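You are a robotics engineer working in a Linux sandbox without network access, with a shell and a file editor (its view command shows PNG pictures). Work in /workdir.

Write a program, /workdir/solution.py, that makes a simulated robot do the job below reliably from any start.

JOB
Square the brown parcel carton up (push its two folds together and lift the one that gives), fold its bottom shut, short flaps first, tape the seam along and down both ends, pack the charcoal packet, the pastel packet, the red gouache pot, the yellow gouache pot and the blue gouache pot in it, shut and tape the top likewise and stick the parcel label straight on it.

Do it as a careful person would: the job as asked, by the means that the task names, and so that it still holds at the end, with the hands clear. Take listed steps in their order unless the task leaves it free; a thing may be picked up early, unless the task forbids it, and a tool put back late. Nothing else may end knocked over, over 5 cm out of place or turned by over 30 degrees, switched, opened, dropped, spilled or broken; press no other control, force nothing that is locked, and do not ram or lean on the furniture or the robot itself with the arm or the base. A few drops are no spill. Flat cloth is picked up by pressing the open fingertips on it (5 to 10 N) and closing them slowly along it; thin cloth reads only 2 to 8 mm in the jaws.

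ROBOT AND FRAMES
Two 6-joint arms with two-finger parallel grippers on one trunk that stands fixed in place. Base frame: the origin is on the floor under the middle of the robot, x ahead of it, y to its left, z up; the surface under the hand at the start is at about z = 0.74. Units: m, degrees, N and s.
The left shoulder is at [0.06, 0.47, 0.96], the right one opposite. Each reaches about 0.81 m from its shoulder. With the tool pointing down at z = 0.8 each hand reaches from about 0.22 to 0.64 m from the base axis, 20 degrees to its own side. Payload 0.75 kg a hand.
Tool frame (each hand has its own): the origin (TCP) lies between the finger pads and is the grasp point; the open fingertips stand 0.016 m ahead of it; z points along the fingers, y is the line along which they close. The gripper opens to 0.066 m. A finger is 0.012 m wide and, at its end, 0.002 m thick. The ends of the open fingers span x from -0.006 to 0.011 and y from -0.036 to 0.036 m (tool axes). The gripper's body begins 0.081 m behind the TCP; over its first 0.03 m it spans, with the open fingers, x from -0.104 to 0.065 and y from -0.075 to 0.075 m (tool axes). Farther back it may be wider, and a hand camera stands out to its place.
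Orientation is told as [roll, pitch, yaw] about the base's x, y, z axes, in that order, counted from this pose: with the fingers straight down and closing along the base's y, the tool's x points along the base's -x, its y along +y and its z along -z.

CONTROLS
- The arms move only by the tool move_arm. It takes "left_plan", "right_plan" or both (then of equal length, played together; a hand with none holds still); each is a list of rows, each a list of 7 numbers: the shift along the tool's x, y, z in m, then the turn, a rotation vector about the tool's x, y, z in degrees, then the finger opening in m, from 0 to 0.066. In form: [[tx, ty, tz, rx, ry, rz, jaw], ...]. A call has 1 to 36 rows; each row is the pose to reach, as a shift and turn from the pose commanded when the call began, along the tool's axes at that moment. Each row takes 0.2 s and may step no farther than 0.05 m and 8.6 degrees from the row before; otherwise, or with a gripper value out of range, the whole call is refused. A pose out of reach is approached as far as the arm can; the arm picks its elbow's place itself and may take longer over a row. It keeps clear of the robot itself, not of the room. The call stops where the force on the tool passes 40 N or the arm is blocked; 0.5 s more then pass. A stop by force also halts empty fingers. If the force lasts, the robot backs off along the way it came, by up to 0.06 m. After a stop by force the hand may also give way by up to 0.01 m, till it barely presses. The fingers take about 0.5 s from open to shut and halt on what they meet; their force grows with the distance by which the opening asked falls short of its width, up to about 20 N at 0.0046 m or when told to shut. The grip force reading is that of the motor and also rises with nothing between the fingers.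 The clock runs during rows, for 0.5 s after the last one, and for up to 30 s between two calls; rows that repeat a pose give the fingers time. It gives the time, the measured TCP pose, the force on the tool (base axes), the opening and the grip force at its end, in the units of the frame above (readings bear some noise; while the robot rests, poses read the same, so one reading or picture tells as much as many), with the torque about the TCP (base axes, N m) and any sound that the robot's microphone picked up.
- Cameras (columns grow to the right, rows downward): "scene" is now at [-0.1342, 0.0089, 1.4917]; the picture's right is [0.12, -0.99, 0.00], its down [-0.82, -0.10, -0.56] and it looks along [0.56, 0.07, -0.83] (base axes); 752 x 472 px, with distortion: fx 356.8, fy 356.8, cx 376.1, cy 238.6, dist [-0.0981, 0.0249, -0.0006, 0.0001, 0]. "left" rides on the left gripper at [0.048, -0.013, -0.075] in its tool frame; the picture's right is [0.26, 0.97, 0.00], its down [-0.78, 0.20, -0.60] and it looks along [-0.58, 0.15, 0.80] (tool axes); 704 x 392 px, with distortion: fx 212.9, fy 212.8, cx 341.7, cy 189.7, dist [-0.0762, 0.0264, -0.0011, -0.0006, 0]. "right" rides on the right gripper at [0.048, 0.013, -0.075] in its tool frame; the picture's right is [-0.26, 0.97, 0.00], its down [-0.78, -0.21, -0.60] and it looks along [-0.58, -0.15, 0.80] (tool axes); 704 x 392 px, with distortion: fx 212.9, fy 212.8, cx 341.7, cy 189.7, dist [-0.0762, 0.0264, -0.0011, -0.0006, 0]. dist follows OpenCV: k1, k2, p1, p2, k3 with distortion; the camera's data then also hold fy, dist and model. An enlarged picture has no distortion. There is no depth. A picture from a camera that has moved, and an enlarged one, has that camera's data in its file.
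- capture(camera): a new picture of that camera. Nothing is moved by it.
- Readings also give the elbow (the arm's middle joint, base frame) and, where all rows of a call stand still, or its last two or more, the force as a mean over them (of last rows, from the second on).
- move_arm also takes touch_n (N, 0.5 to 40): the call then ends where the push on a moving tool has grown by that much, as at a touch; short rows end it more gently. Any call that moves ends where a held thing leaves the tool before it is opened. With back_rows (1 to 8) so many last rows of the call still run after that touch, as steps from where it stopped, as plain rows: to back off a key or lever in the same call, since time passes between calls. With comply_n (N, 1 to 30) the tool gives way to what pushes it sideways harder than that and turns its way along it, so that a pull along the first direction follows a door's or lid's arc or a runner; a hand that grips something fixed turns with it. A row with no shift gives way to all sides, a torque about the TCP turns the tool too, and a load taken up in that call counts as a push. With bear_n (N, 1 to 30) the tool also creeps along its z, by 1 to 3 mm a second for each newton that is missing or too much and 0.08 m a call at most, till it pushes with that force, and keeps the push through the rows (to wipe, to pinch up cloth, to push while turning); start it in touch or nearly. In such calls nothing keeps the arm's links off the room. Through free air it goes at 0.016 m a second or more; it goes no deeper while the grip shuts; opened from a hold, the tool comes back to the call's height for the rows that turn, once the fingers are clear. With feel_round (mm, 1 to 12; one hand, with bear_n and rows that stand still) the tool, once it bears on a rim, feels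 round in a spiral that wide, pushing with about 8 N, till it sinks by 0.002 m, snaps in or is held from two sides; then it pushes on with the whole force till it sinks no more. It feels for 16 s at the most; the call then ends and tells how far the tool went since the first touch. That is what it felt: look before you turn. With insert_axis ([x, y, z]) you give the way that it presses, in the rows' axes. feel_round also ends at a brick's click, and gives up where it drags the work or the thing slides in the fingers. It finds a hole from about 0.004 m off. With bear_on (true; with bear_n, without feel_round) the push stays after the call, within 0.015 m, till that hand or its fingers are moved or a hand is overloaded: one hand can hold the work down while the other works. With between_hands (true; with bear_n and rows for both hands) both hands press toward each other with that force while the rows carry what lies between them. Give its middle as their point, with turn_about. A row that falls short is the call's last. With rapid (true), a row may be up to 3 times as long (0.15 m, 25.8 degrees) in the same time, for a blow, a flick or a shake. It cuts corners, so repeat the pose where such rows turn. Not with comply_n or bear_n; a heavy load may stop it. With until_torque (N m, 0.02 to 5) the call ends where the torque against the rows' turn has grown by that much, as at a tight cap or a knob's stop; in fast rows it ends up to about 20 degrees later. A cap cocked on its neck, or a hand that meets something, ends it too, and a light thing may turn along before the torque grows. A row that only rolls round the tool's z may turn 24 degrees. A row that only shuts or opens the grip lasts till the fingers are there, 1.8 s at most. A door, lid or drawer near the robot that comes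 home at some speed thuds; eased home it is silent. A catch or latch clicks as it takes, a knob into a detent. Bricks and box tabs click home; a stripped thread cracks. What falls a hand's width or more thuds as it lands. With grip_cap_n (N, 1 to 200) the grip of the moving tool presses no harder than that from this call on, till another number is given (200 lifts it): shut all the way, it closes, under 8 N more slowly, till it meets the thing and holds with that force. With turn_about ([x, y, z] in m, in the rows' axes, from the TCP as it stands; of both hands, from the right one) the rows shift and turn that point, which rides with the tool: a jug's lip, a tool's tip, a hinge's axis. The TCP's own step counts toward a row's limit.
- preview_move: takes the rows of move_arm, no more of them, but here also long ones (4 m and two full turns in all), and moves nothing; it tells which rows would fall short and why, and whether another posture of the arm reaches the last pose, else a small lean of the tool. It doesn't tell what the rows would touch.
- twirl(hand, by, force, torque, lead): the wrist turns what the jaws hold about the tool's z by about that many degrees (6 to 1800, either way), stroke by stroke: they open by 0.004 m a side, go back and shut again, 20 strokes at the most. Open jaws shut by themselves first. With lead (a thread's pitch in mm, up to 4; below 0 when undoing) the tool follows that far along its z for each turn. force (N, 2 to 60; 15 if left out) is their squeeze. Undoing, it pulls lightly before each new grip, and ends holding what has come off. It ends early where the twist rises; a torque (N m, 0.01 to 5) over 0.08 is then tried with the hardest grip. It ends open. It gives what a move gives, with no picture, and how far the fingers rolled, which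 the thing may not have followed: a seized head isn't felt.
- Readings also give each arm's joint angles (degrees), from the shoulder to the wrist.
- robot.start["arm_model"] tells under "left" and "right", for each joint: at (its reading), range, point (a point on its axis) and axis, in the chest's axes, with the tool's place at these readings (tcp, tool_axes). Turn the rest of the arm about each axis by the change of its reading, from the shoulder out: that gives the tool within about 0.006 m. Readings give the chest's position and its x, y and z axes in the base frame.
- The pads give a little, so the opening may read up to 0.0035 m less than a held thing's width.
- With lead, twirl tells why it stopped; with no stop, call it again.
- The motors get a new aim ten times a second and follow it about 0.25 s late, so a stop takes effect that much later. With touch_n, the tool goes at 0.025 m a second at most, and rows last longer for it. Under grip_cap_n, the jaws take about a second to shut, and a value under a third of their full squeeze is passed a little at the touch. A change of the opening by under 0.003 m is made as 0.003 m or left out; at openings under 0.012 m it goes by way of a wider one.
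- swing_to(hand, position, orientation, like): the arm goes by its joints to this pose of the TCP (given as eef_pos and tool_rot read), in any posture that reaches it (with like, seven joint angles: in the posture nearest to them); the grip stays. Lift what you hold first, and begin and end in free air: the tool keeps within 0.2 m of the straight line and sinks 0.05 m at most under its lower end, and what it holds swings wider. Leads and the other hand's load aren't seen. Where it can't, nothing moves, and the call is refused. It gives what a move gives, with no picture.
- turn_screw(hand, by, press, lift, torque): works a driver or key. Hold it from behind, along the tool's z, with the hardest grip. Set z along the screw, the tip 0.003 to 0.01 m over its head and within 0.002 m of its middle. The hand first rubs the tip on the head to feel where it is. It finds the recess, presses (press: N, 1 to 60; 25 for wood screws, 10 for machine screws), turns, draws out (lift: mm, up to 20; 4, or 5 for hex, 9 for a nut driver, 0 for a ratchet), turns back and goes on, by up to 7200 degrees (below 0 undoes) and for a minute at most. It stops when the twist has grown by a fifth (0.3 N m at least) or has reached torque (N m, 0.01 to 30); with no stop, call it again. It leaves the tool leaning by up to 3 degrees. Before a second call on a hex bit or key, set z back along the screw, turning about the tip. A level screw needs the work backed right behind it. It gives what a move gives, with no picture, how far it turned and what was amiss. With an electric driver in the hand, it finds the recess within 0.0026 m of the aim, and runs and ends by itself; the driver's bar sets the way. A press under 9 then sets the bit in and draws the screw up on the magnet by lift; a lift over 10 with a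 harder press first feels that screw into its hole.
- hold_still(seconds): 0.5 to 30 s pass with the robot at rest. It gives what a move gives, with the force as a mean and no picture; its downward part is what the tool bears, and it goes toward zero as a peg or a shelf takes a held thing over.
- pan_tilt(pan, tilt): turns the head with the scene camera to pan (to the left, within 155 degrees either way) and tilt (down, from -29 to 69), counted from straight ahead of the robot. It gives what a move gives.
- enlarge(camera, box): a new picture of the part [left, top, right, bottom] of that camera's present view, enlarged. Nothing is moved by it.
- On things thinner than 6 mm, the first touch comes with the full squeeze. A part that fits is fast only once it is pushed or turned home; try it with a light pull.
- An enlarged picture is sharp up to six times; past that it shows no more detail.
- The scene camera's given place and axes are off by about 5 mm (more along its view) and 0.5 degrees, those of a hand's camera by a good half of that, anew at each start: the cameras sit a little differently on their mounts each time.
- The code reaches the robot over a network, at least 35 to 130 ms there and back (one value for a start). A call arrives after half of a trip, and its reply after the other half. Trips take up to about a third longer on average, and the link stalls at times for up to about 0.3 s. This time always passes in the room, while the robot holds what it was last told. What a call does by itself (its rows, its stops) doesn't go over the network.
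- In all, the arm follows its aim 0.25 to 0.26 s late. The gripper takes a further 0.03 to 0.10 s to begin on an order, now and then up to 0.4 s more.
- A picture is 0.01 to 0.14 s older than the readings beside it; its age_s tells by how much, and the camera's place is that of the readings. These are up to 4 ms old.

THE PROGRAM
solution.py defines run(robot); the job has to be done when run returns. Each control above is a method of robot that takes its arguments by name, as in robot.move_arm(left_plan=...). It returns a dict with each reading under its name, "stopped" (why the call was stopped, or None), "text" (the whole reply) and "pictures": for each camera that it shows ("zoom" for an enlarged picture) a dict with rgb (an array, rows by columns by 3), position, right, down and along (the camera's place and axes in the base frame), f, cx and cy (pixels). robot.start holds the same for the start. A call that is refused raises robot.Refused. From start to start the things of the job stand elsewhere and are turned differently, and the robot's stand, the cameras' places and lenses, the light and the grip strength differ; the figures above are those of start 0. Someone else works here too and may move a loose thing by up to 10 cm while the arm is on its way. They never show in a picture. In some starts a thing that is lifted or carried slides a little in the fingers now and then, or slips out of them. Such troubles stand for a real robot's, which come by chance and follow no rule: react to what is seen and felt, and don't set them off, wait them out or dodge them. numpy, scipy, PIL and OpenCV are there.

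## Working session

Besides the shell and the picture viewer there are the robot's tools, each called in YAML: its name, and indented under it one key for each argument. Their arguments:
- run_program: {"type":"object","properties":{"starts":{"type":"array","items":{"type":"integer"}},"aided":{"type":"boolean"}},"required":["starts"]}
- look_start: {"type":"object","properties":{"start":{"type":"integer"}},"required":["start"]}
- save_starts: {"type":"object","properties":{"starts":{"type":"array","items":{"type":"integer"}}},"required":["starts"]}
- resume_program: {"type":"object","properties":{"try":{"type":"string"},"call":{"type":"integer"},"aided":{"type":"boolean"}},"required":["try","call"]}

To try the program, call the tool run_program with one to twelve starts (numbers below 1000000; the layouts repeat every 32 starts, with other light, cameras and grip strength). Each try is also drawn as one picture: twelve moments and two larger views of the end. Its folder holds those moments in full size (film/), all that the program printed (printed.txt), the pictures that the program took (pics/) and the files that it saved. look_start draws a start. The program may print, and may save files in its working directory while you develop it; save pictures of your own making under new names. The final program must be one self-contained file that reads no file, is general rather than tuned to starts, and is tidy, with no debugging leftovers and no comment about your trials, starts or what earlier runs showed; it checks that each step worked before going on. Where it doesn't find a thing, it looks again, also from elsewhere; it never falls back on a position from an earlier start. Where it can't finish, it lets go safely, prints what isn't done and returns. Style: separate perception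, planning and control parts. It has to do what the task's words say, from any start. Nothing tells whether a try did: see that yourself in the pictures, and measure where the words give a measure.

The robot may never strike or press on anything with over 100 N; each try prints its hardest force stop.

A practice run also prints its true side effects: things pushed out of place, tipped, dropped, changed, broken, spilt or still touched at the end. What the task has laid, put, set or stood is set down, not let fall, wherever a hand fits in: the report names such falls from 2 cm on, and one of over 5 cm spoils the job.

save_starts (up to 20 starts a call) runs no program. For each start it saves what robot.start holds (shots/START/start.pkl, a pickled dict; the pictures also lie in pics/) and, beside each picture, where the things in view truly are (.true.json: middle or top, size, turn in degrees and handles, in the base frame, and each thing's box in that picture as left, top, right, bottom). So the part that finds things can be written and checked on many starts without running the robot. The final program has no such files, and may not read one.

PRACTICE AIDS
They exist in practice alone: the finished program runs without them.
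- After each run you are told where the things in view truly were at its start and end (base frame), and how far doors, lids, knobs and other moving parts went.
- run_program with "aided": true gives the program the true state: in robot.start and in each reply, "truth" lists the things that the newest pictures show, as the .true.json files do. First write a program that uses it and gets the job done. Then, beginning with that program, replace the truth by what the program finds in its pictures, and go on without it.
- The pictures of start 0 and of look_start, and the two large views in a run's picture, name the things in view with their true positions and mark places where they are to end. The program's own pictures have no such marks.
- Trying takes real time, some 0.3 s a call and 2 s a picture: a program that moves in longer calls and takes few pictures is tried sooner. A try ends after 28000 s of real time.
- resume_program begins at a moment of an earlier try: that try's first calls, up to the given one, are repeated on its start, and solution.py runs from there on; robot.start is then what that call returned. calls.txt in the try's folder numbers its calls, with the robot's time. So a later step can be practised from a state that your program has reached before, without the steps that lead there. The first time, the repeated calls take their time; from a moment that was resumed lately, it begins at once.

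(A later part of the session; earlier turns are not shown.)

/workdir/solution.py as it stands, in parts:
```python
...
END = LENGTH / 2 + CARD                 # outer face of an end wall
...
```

```bash
cd /workdir
for r in 024 026 027 041; do echo "--- $r"; sed -n '/^def main/,/^def run(/p' runs/${r}_start3/solution.py | head -n -1; done; cut -c1-130 runs/026_start3/out.txt | head -14
```

```text
--- 024
def main(b):
    c,u,a=box(b)
    def short(phi,r=.05): return [onflap(c+.047*Z+s*.122*u,-s*u,phi,r,aim(-s*u,np.interp(phi,[60,130],[60,72])),.04) for s in(-1,1)]
    up=lambda W,h:[shift(T,h*Z) for T in W]
    W=[up(short(-20),.08),short(-20)]+[short(p) for p in range(-10,131,10)]
    start2(b,W); mv(b,W[1:2],jaw=dict(left=.04,right=.04))
    for ps in(range(-10,51,10),range(60,91,10),range(100,131,10)):
        mv(b,[short(p) for p in ps]); b.show('s%d'%ps[-1]); tr(b,keys=KF)
    b.zoom('scene',[230,60,510,320])
    b.call('hold_still',seconds=5)
    mv(b,[short(p) for p in range(120,59,-15)]+[up(short(60),.05)]); tr(b,keys=KF)
    b.zoom('scene',[230,60,510,320]); b.call('hold_still',seconds=10); tr(b,keys=KF)
--- 026
def main(b):
    c,u,a=box(b); KF=['bottom flap']
    def short(phi,r=.05): return [onflap(c+.047*Z+s*.122*u,-s*u,phi,r,aim(-s*u,np.interp(phi,[60,150],[65,88]),True),.04) for s in(-1,1)]
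    up=lambda W,h:[shift(T,h*Z) for T in W]
    W=[up(short(50),.08),short(50)]+[short(p) for p in range(60,171,10)]
    mv(b,[up([b.want['left'],b.want['right']],.04)])
    start2(b,W); mv(b,W[1:2],jaw=dict(left=.04,right=.04))
    for ps in(range(60,131,10),[140,150],[160,170]):
        r=mv(b,[short(p) for p in ps]); b.show('s%d'%ps[-1]); tr(b,keys=KF)
        if r['stopped'] or (b.meas('left')-b.want['left'])[2,3]>.012: break
    b.zoom('scene',[230,60,510,320])
    b.call('hold_still',seconds=10)
    mv(b,[short(p) for p in range(ps[-1],59,-15)]+[up(short(60),.05)]); tr(b,keys=KF)
    b.zoom('scene',[230,60,510,320])
--- 027
def main(b):
    c,u,a=box(b); H=c+.051*Z; b.mem['box']=(c,u,a); KF=['bottom flap','carton']
    RL=aim(unit(u-.25*a),52)
    def long(phi,r=.055,deep=0): return [onflap(H+.087*a-.02*u,-a,phi,r,RL,0,deep),onflap(H-.087*a+.02*u,a,phi,r,aim(a,55),.04,deep)]
    up=lambda W,h:[shift(T,h*Z) for T in W]
    W=[up(long(-25),.07),long(-25)]+[long(p) for p in range(-10,91,10)]
    mv(b,[up([b.want['left'],b.want['right']],.05)],jaw=dict(left=0,right=.04))
    start2(b,W); mv(b,W[1:2]); tr(b,keys=KF)
    for ps in(range(-10,51,10),range(60,91,10)):
        assert not mv(b,[long(p) for p in ps])['stopped']; b.show('s%d'%ps[-1]); tr(b,keys=KF)
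    mv(b,[long(90,deep=.006)]); b.show('deep'); tr(b,keys=KF)
    b.zoom('scene',[230,60,510,320])
    R=aim(u,52); P=H+.002*Z
    b.go(left=[touch(P-.06*u+.03*a-.002*Z,Z,R,0),touch(P-.06*u-.002*Z,Z,R,0)],step=.012); tr(b,keys=KF)
    b.go(jaw=dict(left=.06),hold=3); b.go(left=touch(P-.06*u-.008*Z,Z,R,0)); b.show('astride'); tr(b,keys=KF)
    b.go(right=shift(b.want['right'],.06*Z)); tr(b,keys=KF)
    G=pose([.353,-.305,.769],rot(Z,6)); b.mem['gun']=G; T=G@gunH(25)
    start(b,'right',[shift(T,.17*Z),T]); b.go(right=shift(T,.05*Z),jaw=dict(right=.05)); b.go(right=T,step=.015); b.zoom('scene',[230,60,510,320])
    b.go(jaw=dict(right=0),hold=5,grip_cap_n=200); b.show('grip',['right'])
    b.go(right=[shift(T,.03*Z),shift(G@gunH(40),.08*Z),shift(G@gunH(40),.2*Z)],step=.02); b.zoom('scene',[300,60,600,320]); gt(b); tr(b,keys=KF)
--- 041
def main(b):
    c,u,a=box(b); top=c+.053*Z; GH=b.mem['GH']
    g=lambda x,z,h:useG(top+x*u+z*Z,-u,h,GH)
    def run(*seq):
        for w in seq:
            r=b.go(right=g(*w),step=.006,turn=3,hold=1); rep(b,str(w)); assert not r['stopped']
    b.go(right=g(.15,-.07,120))
    run((.13,-.07,120),(.122,-.07,120),(.122,-.055,120),(.122,-.04,120),(.122,-.025,118),(.122,-.01,115),(.122,.002,112),(.122,.013,110),(.12,.003,108),(.105,.003,105),(.09,.003,100),(.075,.003,100))
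    b.zoom('scene',[320,100,520,260])
    run((.075,.02,100),(.075,.04,100),(.075,.07,100),(.15,.07,100))
    b.zoom('scene',[320,100,520,260])
    L=b.want['left']; b.go(left=shift(L,.05*Z),step=.01); R=aim(u,45); P=top-.124*u-.025*Z
    b.go(left=[touch(P-.03*u+.08*Z,-u,R,.06),touch(P-.03*u,-u,R,.06)],jaw=dict(left=.06)); b.go(left=touch(P+.06*u,-u,R,.06),step=.008); b.go(left=[touch(P+.04*u,-u,R,.06),touch(P+.04*u+.09*Z,-u,R,.06)])
    b.cap('scene'); c,u,a=box(b); top=c+.053*Z
    R=aim(unit(u-1.5*a),42); P=top+.055*a-.02*u
    b.go(left=[touch(P+.05*Z,Z,R,.04),touch(P-.014*Z,Z,R,.04)],step=.015,jaw=dict(left=.04))
    b.go(right=[g(0,.06,70),g(-.10,.04,35)])
    run((-.10,.003,35),(-.12,.003,30),(-.136,.003,28),(-.137,-.006,25),(-.124,-.01,25),(-.124,-.025,25),(-.124,-.04,25),(-.124,-.055,25),(-.124,-.07,25),(-.124,-.07,32),(-.124,-.07,39),(-.124,-.07,46),(-.124,-.07,53),(-.17,-.06,53))
    b.go(right=[g(-.17,.05,80),g(0,.08,100),g(.17,.05,100)])
    b.zoom('scene',[280,140,500,320])
[64] s130 l p=[0.297 0.02  0.918] e=[ 1 -1  5] r=[-1  0  0] F=[-6 11  2] w=41.3 g=0 q=[  63   28   78   -2   66 -162] 
[64] s130 r p=[ 0.411 -0.096  0.92 ] e=[-1  1  7] r=[1 0 0] F=[2 2 9] w=40.9 g=0 q=[44 34 68  8 78 88] 
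   T: bbf=0 fbf=1 lbf=121 rbf=118
[65] s150 l p=[0.293 0.026 0.906] e=[ 3 -2  5] r=[-1 -1  0] F=[-6 10  0] w=40.9 g=0 q=[  63   30   76   -1   71 -163] 
[65] s150 r p=[ 0.414 -0.099  0.905] e=[-4  4  4] r=[1 0 0] F=[0 5 6] w=41.3 g=0 q=[45 34 69  3 76 90] 
   T: fbf=1 lbf=138 rbf=139
[66] s170 l p=[0.284 0.035 0.896] e=[ 4 -3  4] r=[-1  0  0] F=[ 12 -18   1] w=40.9 g=0 q=[  63   29   81   -1   68 -163] 
[66] s170 r p=[ 0.422 -0.108  0.896] e=[-6  6  4] r=[1 0 1] F=[0 6 8] w=41.3 g=0 q=[44 35 70  2 75 88] 
   T: fbf=1 lbf=157 rbf=157
   T: bbf=0 fbf=1 lbf=95 rbf=95
```

```bash
cd /workdir && wc -l dev/src/*.py dev/*.py
```

```text
   139 dev/src/a_base.py
   335 dev/src/b_control.py
   428 dev/src/c_view.py
   134 dev/src/d_plan.py
   146 dev/src/e_job.py
    30 dev/armfit.py
     6 dev/build.py
    40 dev/design.py
    54 dev/dry.py
     0 dev/dry_patch.py
    54 dev/ds.py
    10 dev/exp.py
    17 dev/fit1.py
    27 dev/fit2.py
    21 dev/lay.py
     8 dev/lg.py
   152 dev/lib0.py
   158 dev/lib1.py
    19 dev/mont.py
    14 dev/ortho.py
    62 dev/overlay.py
     9 dev/s1.py
    20 dev/t_things.py
    14 dev/tile.py
    52 dev/tips.py
    35 dev/tips2.py
  1984 total
```

```bash
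cd /workdir && cat dev/src/a_base.py dev/src/b_control.py
```

```text
"""Squares a flat carton up, tapes its bottom, packs it, tapes its top and labels it.

Parts: measures, geometry, control (Arms), perception (Eyes), planning (hand poses) and the job.
Lengths are in metres and angles in degrees. Poses are 4 x 4 matrices in the base frame.
"""
import itertools
from dataclasses import dataclass, field

import cv2
import numpy as np
from scipy.ndimage import map_coordinates
from scipy.optimize import least_squares, minimize
from scipy.spatial.transform import Rotation

# ======================================================================================
# Measures
# ======================================================================================

TABLE_Z, BOARD_Z, TABLE_HALF_WIDTH = 0.74, 0.748, 0.6
LEFT, RIGHT = "left", "right"
HANDS = (LEFT, RIGHT)
JAW_OPEN = 0.066
FULL_GRIP = 200
FINGERTIP = np.array([0.003, 0.0, 0.015])  # midway between the ends of the fingers, in the tool frame

# Carton frame: origin amid the walls, x along the seam, z toward the flaps being worked on.
LENGTH, WIDTH, WALL, FLAP, CARD = 0.24, 0.17, 0.10, 0.085, 0.004
END = LENGTH / 2 + CARD                 # outer face of an end wall
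SIDE = WIDTH / 2 + CARD                 # outer face of a long wall
LID = 0.053                             # outer face of the shut long flaps
SHORT_HINGE, LONG_HINGE = 0.047, 0.051  # heights of the flaps' creases
FLAT_HALF = (LENGTH + WIDTH) / 2        # from the middle of the flat carton to a fold

# Gun frame, as it lies: x from the handle to the roller, z up.
GUN_Z = 0.029
GUN_ROLLER = np.array([0.1415, -0.0505, 0.0])
GUN_ROLL = np.array([0.036, 0.0085, 0.0])
GUN_HOLD = np.array([-0.050, -0.0155, -0.006])
GUN_WEIGHT_AT = np.array([0.02, 0.0, 0.0])
ROLLER_RADIUS, ROLL_RADIUS, HANDLE_WIDTH = 0.012, 0.054, 0.022

LABEL_LENGTH, LABEL_WIDTH, LABEL_Z = 0.114, 0.076, 0.075


class Trouble(Exception):
    """A step cannot be carried out."""


# ======================================================================================
# Geometry
# ======================================================================================

X, Y, Z = np.eye(3)
DOWN = np.diag([-1.0, 1.0, -1.0])


def unit(vector):
    vector = np.asarray(vector, float)
    return vector / np.linalg.norm(vector)


def cos_sin(angle):
    return np.cos(np.radians(angle)), np.sin(np.radians(angle))


def turn(axis, angle):
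    return Rotation.from_rotvec(unit(axis) * np.radians(angle)).as_matrix()


def turn_vector(rotation):
    return np.degrees(Rotation.from_matrix(rotation).as_rotvec())


def wrap(angle, period=360):
    return (angle + period / 2) % period - period / 2


def pose(position, rotation=np.eye(3)):
    matrix = np.eye(4)
    matrix[:3, :3], matrix[:3, 3] = rotation, position
    return matrix


def level(x, y, z, yaw):
    return pose([x, y, z], turn(Z, yaw))


def yaw_of(frame):
    return np.degrees(np.arctan2(frame[1, 0], frame[0, 0]))


def invert(frame):
    return pose(-frame[:3, :3].T @ frame[:3, 3], frame[:3, :3].T)


def place(frame, points):
    """Points given in a frame, in that frame's parent."""
    return np.asarray(points, float) @ frame[:3, :3].T + frame[:3, 3]


def shifted(frame, offset):
    return pose(frame[:3, 3] + offset, frame[:3, :3])


def raised(frame, height):
    return shifted(frame, height * Z)


def backed(tool, distance):
    return shifted(tool, -distance * tool[:3, 2])


def blend(first, second, share):
    change = Rotation.from_matrix(first[:3, :3].T @ second[:3, :3]).as_rotvec()
    return pose(first[:3, 3] * (1 - share) + second[:3, 3] * share,
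                first[:3, :3] @ Rotation.from_rotvec(share * change).as_matrix())


def apart(first, second):
    """Distance and angle between two poses."""
    change = invert(first) @ second
    return np.linalg.norm(change[:3, 3]), np.linalg.norm(turn_vector(change[:3, :3]))


def block(xs, ys, zs):
    return np.array(list(itertools.product(xs, ys, zs)), float)


def drum(x, y, radius, zs):
    return np.array([[x + radius * cos, y + radius * sin, z]
                     for cos, sin in map(cos_sin, range(0, 360, 15)) for z in zs])


def tool_axes(pointing, closing):
    z = unit(pointing)
    y = unit(closing - z * (closing @ z))
    return np.column_stack([np.cross(y, z), y, z])


# ======================================================================================
# Control: arm model
# ======================================================================================

SHOULDER = {LEFT: np.array([0.06, 0.47, 0.96]), RIGHT: np.array([0.06, -0.47, 0.96])}
MIRROR = {LEFT: -1, RIGHT: 1}
UPPER_ARM, FOREARM, HAND = np.array([0.06, 0.0, 0.3]), 0.3, 0.2
JOINT_LOW = np.array([-174, -103, 3, -174, -104, -174])
JOINT_HIGH = np.array([174, 69, 177, 174, 125, 174])
FLANGE = np.column_stack([-Z, Y, X])
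PARK_JOINTS = np.array([0.0, -22.0, 112.0, 0.0, 90.0, 0.0])


def chain(hand, joints):
    """The tool pose, and a point on and the direction of each joint's axis."""
    side, shoulder = MIRROR[hand], SHOULDER[hand]
    waist = turn(Z, side * joints[0])
    upper = waist @ turn(Y, joints[1])
    elbow = shoulder + upper @ UPPER_ARM
    fore = upper @ turn(Y, joints[2] - 90)
    wrist = elbow + FOREARM * fore[:, 0]
    rolled = fore @ turn(X, side * joints[3])
    bent = rolled @ turn(Y, joints[4])
    flange = bent @ turn(X, side * joints[5])
    points = np.array([shoulder, shoulder, elbow, elbow, wrist, wrist])
    axes = np.array([side * Z, waist[:, 1], waist[:, 1], side * fore[:, 0], rolled[:, 1], side * bent[:, 0]])
    return pose(wrist + HAND * flange[:, 0], flange @ FLANGE), points, axes


def tool_at(hand, joints):
    return chain(hand, joints)[0]


def corrected(hand, tool, joints, offset):
    """The true pose of a tool whose joint readings are off by the given angles."""
    return tool_at(hand, joints + offset) @ invert(tool_at(hand, joints)) @ tool


def postures(hand, tool):
    """The elbow-up joint angles within range that reach a tool pose."""
    side = MIRROR[hand]
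    wrist = tool[:3, 3] - HAND * tool[:3, 2] - SHOULDER[hand]
    out, span, upper = np.hypot(*wrist[:2]), np.linalg.norm(wrist), np.linalg.norm(UPPER_ARM)
    cosine = (upper ** 2 + span ** 2 - FOREARM ** 2) / (2 * upper * span)
    if abs(cosine) > 1:
        return []
    waist = np.degrees(np.arctan2(wrist[1], wrist[0]))
    rise = np.arctan2(wrist[2], out) + np.arccos(cosine)
    shoulder = np.degrees(np.arctan2(UPPER_ARM[2], UPPER_ARM[0]) - rise)
    droop = -np.degrees(np.arctan2(wrist[2] - upper * np.sin(rise), out - upper * np.cos(rise)))
    local = (turn(Z, waist) @ turn(Y, droop)).T @ tool[:3, :3] @ FLANGE.T
    roll = np.degrees(np.arctan2(local[1, 0], -local[2, 0]))
    bend = np.degrees(np.arccos(np.clip(local[0, 0], -1, 1)))
    rest = (turn(X, roll) @ turn(Y, bend)).T @ local
    twist = np.degrees(np.arctan2(rest[2, 1], rest[1, 1]))
    arm = [side * waist, shoulder, droop - shoulder + 90]
    found = [np.array(arm + [side * wrap(roll + flip), sign * bend, side * wrap(twist + flip)])
             for flip, sign in ((0, 1), (180, -1))]
    return [joints for joints in found if (joints >= JOINT_LOW).all() and (joints <= JOINT_HIGH).all()]


def nearest_posture(hand, tool, like):
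    return min(postures(hand, tool), key=lambda joints: np.abs(joints - like).sum(), default=None)


def subdivide(paths, step, angle):
    """Waypoint lists of equal length, cut into equally many small steps."""
    fine = {hand: [] for hand in paths}
    for index in range(1, len(next(iter(paths.values())))):
        gaps = np.array([apart(path[index - 1], path[index]) for path in paths.values()])
        count = max(1, int(np.ceil((gaps / [step, angle]).max() - 1e-6)))
        for hand, path in paths.items():
            fine[hand] += [blend(path[index - 1], path[index], (i + 1) / count) for i in range(count)]
    return fine


def worst_jump(hand, joints, path):
    """The largest joint step while following a path from a posture."""
    worst = 0.0
    for tool in subdivide({hand: [path[0]] + list(path)}, 0.02, 5)[hand]:
        following = nearest_posture(hand, tool, joints)
        if following is None:
            return np.inf
        worst, joints = max(worst, np.abs(following - joints).max()), following
    return worst


def posture_for(hand, path, like):
    """Joint angles at the start of a path from which all of it can be followed, or None."""
    rated = [(max(worst_jump(hand, joints, path), 15) + 0.01 * np.abs(joints - like).sum(), joints)
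             for joints in postures(hand, path[0])]
    return min((item for item in rated if item[0] < 50), key=lambda item: item[0], default=(0, None))[1]


def joint_steps(first, stations, angle=7):
    """Postures a few degrees apart on straight lines through the stations."""
    steps = []
    for begin, goal in zip([first] + list(stations), stations):
        count = max(1, int(np.ceil(np.abs(goal - begin).max() / angle)))
        steps += list(np.linspace(begin, goal, count + 1)[1:])
    return steps


def parked(joints):
    """The parked arm with about the same wrist angles."""
    return np.r_[PARK_JOINTS[:3], joints[3], np.copysign(np.clip(abs(joints[4]), 20, 90), joints[4]), joints[5]]


def stays_high(hand, first, second):
    """Whether the fingertips stay about as high on the way as at its lower end, or above all things."""
    tips = np.array([tool_at(hand, joints)[:3, 3] for joints in np.linspace(first, second, 13)])
    floor = np.where(np.abs(tips[:, 1]) > 0.3, 0.93, 1.05)
    return bool((tips[:, 2] > np.minimum(floor, min(tips[0, 2], tips[-1, 2]) - 0.01)).all())


def way_between(hand, first, second):
    """Stations from one posture to another. The wrist bends through straight only in the parked arm."""
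    if first[4] * second[4] > 0:
        direct = stays_high(hand, first, second) and np.abs(second - first)[3:].max() < 100
        return [second] if direct else [parked(first), parked(second), second]
    before = np.r_[PARK_JOINTS[:3], (first[3] + second[3]) / 2, np.copysign(20, first[4]), (first[5] + second[5]) / 2]
    return [parked(first), before, before * [1, 1, 1, 1, -1, 1], parked(second), second]


def sag_and_friction(hand, joints, load):
    """By how much each soft joint sinks under gravity, and trails behind when it turns."""
    tool, points, axes = chain(hand, joints)
    shoulder, elbow, wrist = points[::2]

    def lever(point):
        return -np.cross(axes, point - points)[:, 2]

    torque = (0.8 * lever((shoulder + elbow) / 2) * [1, 1, 0, 0, 0, 0]
              + 0.7 * lever((elbow + wrist) / 2) * [1, 1, 1, 0, 0, 0]
              + lever(0.55 * wrist + 0.45 * tool[:3, 3]) + load[0] * lever(place(tool, load[1])))
    sag = torque * [0, -1.56, -0.57, -4.76, -2.75, 0] + [0, -0.13, -0.15, 0, 0, 0]
    return sag, np.abs(torque) * [0, 0.46, 0.61, 0, 0, 0] + [0.17, 0.64, 0.18, 0.17, 0.25, 0.17]


# ======================================================================================
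# Control: moving the arms
# ======================================================================================

NO_LOAD = (0.0, np.zeros(3))
MAX_ROWS, ROW_STEP, ROW_ANGLE = 36, 0.048, 8.3


@dataclass
class Aim:
    """Where a hand is meant to be, and the command that brings its soft joints there."""
    wanted: np.ndarray
    joints: np.ndarray
    command: np.ndarray
    drag: np.ndarray = field(default_factory=lambda: np.zeros(6))


class Arms:
    """Moves the hands along wanted poses, making up for the joints' sag and friction."""

    def __init__(self, robot):
        self.robot = robot
        self.reading = robot.start
        self.sounds = []
        self.load = {hand: NO_LOAD for hand in HANDS}
        self.offset = {hand: np.zeros(6) for hand in HANDS}
        self.trim = {hand: np.zeros(6) for hand in HANDS}
        self.jaw = {hand: min(self.width(hand), JAW_OPEN) for hand in HANDS}
        self.aim = {hand: self._aim_here(hand) for hand in HANDS}

    def call(self, name, **arguments):
        try:
            reply = getattr(self.robot, name)(**arguments)
        except self.robot.Refused as refusal:
            raise Trouble(f"{name} was refused: {refusal}") from refusal
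        if "left_eef_pos" in reply:
            self.reading = reply
        self.sounds += [sound.strip() for sound in str(reply.get("heard") or "").split(",") if sound]
        return reply

    def told(self, hand):
        """The tool pose and the joint angles as the motors read them."""
        rotation = Rotation.from_euler("xyz", self.reading[hand + "_tool_rot"], degrees=True)
        return (pose(self.reading[hand + "_eef_pos"], rotation.as_matrix() @ DOWN),
                np.delete(self.reading[hand + "_joint angles"], 2))

    def measured(self, hand):
        return corrected(hand, *self.told(hand), self.offset[hand])

    def joints(self, hand):
        return self.told(hand)[1] + self.offset[hand]

    def width(self, hand):
        return self.reading[hand + "_grip_width"]

    def wanted(self, hand):
        return self.aim[hand].wanted

    def lag(self, hand):
        """How far the hand is held off its wanted place; it grows with the force of a contact."""
        return self.measured(hand)[:3, 3] - self.wanted(hand)[:3, 3]

    def set_offset(self, hand, offset):
        """Takes on new errors of the joint readings; the hand stays where it is."""
        aim = self.aim[hand]
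        aim.joints = aim.joints + offset - self.offset[hand]
        aim.wanted, self.offset[hand] = tool_at(hand, aim.joints), offset

    def free_hands(self):
        """The hands that are empty and up in the air."""
        return [hand for hand in HANDS if self.jaw[hand] > 0.01 and self.wanted(hand)[2, 3] > TABLE_Z + 0.07]

    def _aim_here(self, hand):
        here = self.measured(hand)
        joints = nearest_posture(hand, here, self.joints(hand))
        return Aim(here, self.joints(hand) if joints is None else joints, self.told(hand)[0])

    def _aim_next(self, hand, last, joints, wanted):
        drag = np.clip(last.drag + (joints - last.joints) / 0.12, -1, 1)
        sag, friction = sag_and_friction(hand, joints, self.load[hand])
        command = tool_at(hand, joints - self.offset[hand] + sag + friction * drag + self.trim[hand])
        return Aim(wanted, joints, command, drag)

    def _aims_along(self, hand, path):
        aims = [self.aim[hand]]
        for wanted in path:
            joints = nearest_posture(hand, wanted, aims[-1].joints)
            if joints is None or np.abs(joints - aims[-1].joints).max() > 100:
                raise Trouble(f"the {hand} hand cannot reach {wanted[:3, 3].round(2)}")
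            aims.append(self._aim_next(hand, aims[-1], joints, wanted))
        return aims

    def _send(self, aims, options):
        """Plays lists of aims, the first of each being the present one. False after a stop."""
        commands = subdivide({hand: [aim.command for aim in aims[hand]] for hand in aims}, ROW_STEP, ROW_ANGLE)
        origins = {hand: aims[hand][0].command for hand in aims}
        count = len(next(iter(commands.values())))
        for part in np.array_split(np.arange(count), -(-count // MAX_ROWS)):
            plans = {}
            for hand in aims:
                changes = [invert(origins[hand]) @ commands[hand][index] for index in part]
                plans[hand + "_plan"] = [[*change[:3, 3].tolist(), *turn_vector(change[:3, :3]).tolist(),
                                          float(self.jaw[hand])] for change in changes]
                origins[hand] = commands[hand][part[-1]]
            if self.call("move_arm", **plans, **options)["stopped"]:
                self.aim.update({hand: self._aim_here(hand) for hand in aims})
                return False
        self.aim.update({hand: aims[hand][-1] for hand in aims})
        return True

    def move(self, paths, step=0.025, angle=5.5, jaws=None, hold=0, **options):
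        """Moves hands together through their waypoints. False if a force stopped them."""
        paths = {hand: [path] if isinstance(path, np.ndarray) else list(path) for hand, path in paths.items()}
        count = max(map(len, paths.values()), default=1)
        for hand, opening in (jaws or {}).items():
            self.jaw[hand] = opening
            paths.setdefault(hand, [self.wanted(hand)] * count)
        fine = subdivide({hand: [self.wanted(hand)] + path for hand, path in paths.items()}, step, angle)
        return self._send({hand: self._aims_along(hand, path + path[-1:] * hold) for hand, path in fine.items()},
                          options)

    def follow(self, paths, tries=3, **options):
        """As move, but after a stop it goes on from the nearest part of the paths."""
        paths = {hand: [path] if isinstance(path, np.ndarray) else list(path) for hand, path in paths.items()}
        paths = subdivide({hand: [self.wanted(hand)] + path for hand, path in paths.items()},
                          options.get("step", 0.025), options.get("angle", 5.5))
        for _ in range(tries):
            if self.move(paths, **options):
                return
            gaps = sum(np.array([apart(self.measured(hand), tool) for tool in path]) @ [1, 0.003]
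                       for hand, path in paths.items())
            paths = {hand: path[int(np.argmin(gaps)):] for hand, path in paths.items()}
        raise Trouble("something is in the way of the hands")

    def grip(self, jaws, force=None):
        options = {} if force is None else {"grip_cap_n": force}
        self.move({}, jaws=jaws, hold=3 if force is None else 7, **options)

    def wait(self, seconds):
        self.call("hold_still", seconds=seconds)

    def synchronise(self, hand):
        """Gives an absolute command near where the hand is, for the relative moves to count from."""
        joints = self.aim[hand].joints
        aim = self._aim_next(hand, self.aim[hand], joints, tool_at(hand, joints))
        angles = Rotation.from_matrix(aim.command[:3, :3] @ DOWN).as_euler("xyz", degrees=True)
        self.call("swing_to", hand=hand, position=aim.command[:3, 3].tolist(), orientation=angles.tolist(),
                  like=np.insert(joints, 2, 0).tolist())
        self.aim[hand] = aim

    def glide(self, hand, stations):
        """Goes by the joints through the given postures, in free air."""
        self.trim[hand] = np.zeros(6)
        for _ in range(3):
            aims = [self.aim[hand]]
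            for joints in joint_steps(aims[0].joints, stations):
                aims.append(self._aim_next(hand, aims[-1], joints, tool_at(hand, joints)))
            if self._send({hand: aims}, {}):
                return
            steps = np.array([aim.joints for aim in aims])
            stations = steps[np.abs(steps - self.aim[hand].joints).sum(axis=1).argmin():]
        raise Trouble(f"the {hand} arm is blocked")

    def park(self, hand):
        """Takes a hand that is clear of things out of the camera's view."""
        joints = self.aim[hand].joints
        if not self.parked(hand):
            self.glide(hand, [parked(joints)])

    def parked(self, *hands):
        return any(np.abs(self.aim[hand].joints[:3] - PARK_JOINTS[:3]).max() < 5 for hand in hands)

    def travel(self, hand, path):
        """Goes to the start of a path in a posture that suits all of it."""
        now = self.aim[hand].joints
        joints = posture_for(hand, path, now)
        if joints is None:
            raise Trouble(f"the {hand} hand has no posture for {path[0][:3, 3].round(2)}")
        self.glide(hand, way_between(hand, now, joints))

    def take_up_lag(self, *hands):
        """From the next move on, makes up for what the hands now lag by in free air."""
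        for hand in hands:
            joints = nearest_posture(hand, self.measured(hand), self.aim[hand].joints)
            if joints is not None:
                self.trim[hand] = np.clip(self.trim[hand] + self.aim[hand].joints - joints, -3, 3)

    def feel_down(self, hand, depth=0.012):
        """Lowers a hand by small steps until it rests on something. False if it meets nothing."""
        for _ in range(int(depth / 0.002) + 1):
            before = self.measured(hand)[2, 3]
            if not self.move({hand: raised(self.wanted(hand), -0.002)}, hold=1):
                return False
            if before - self.measured(hand)[2, 3] < 0.0005 and self.lag(hand)[2] > 0.002:
                return True
        return False
```

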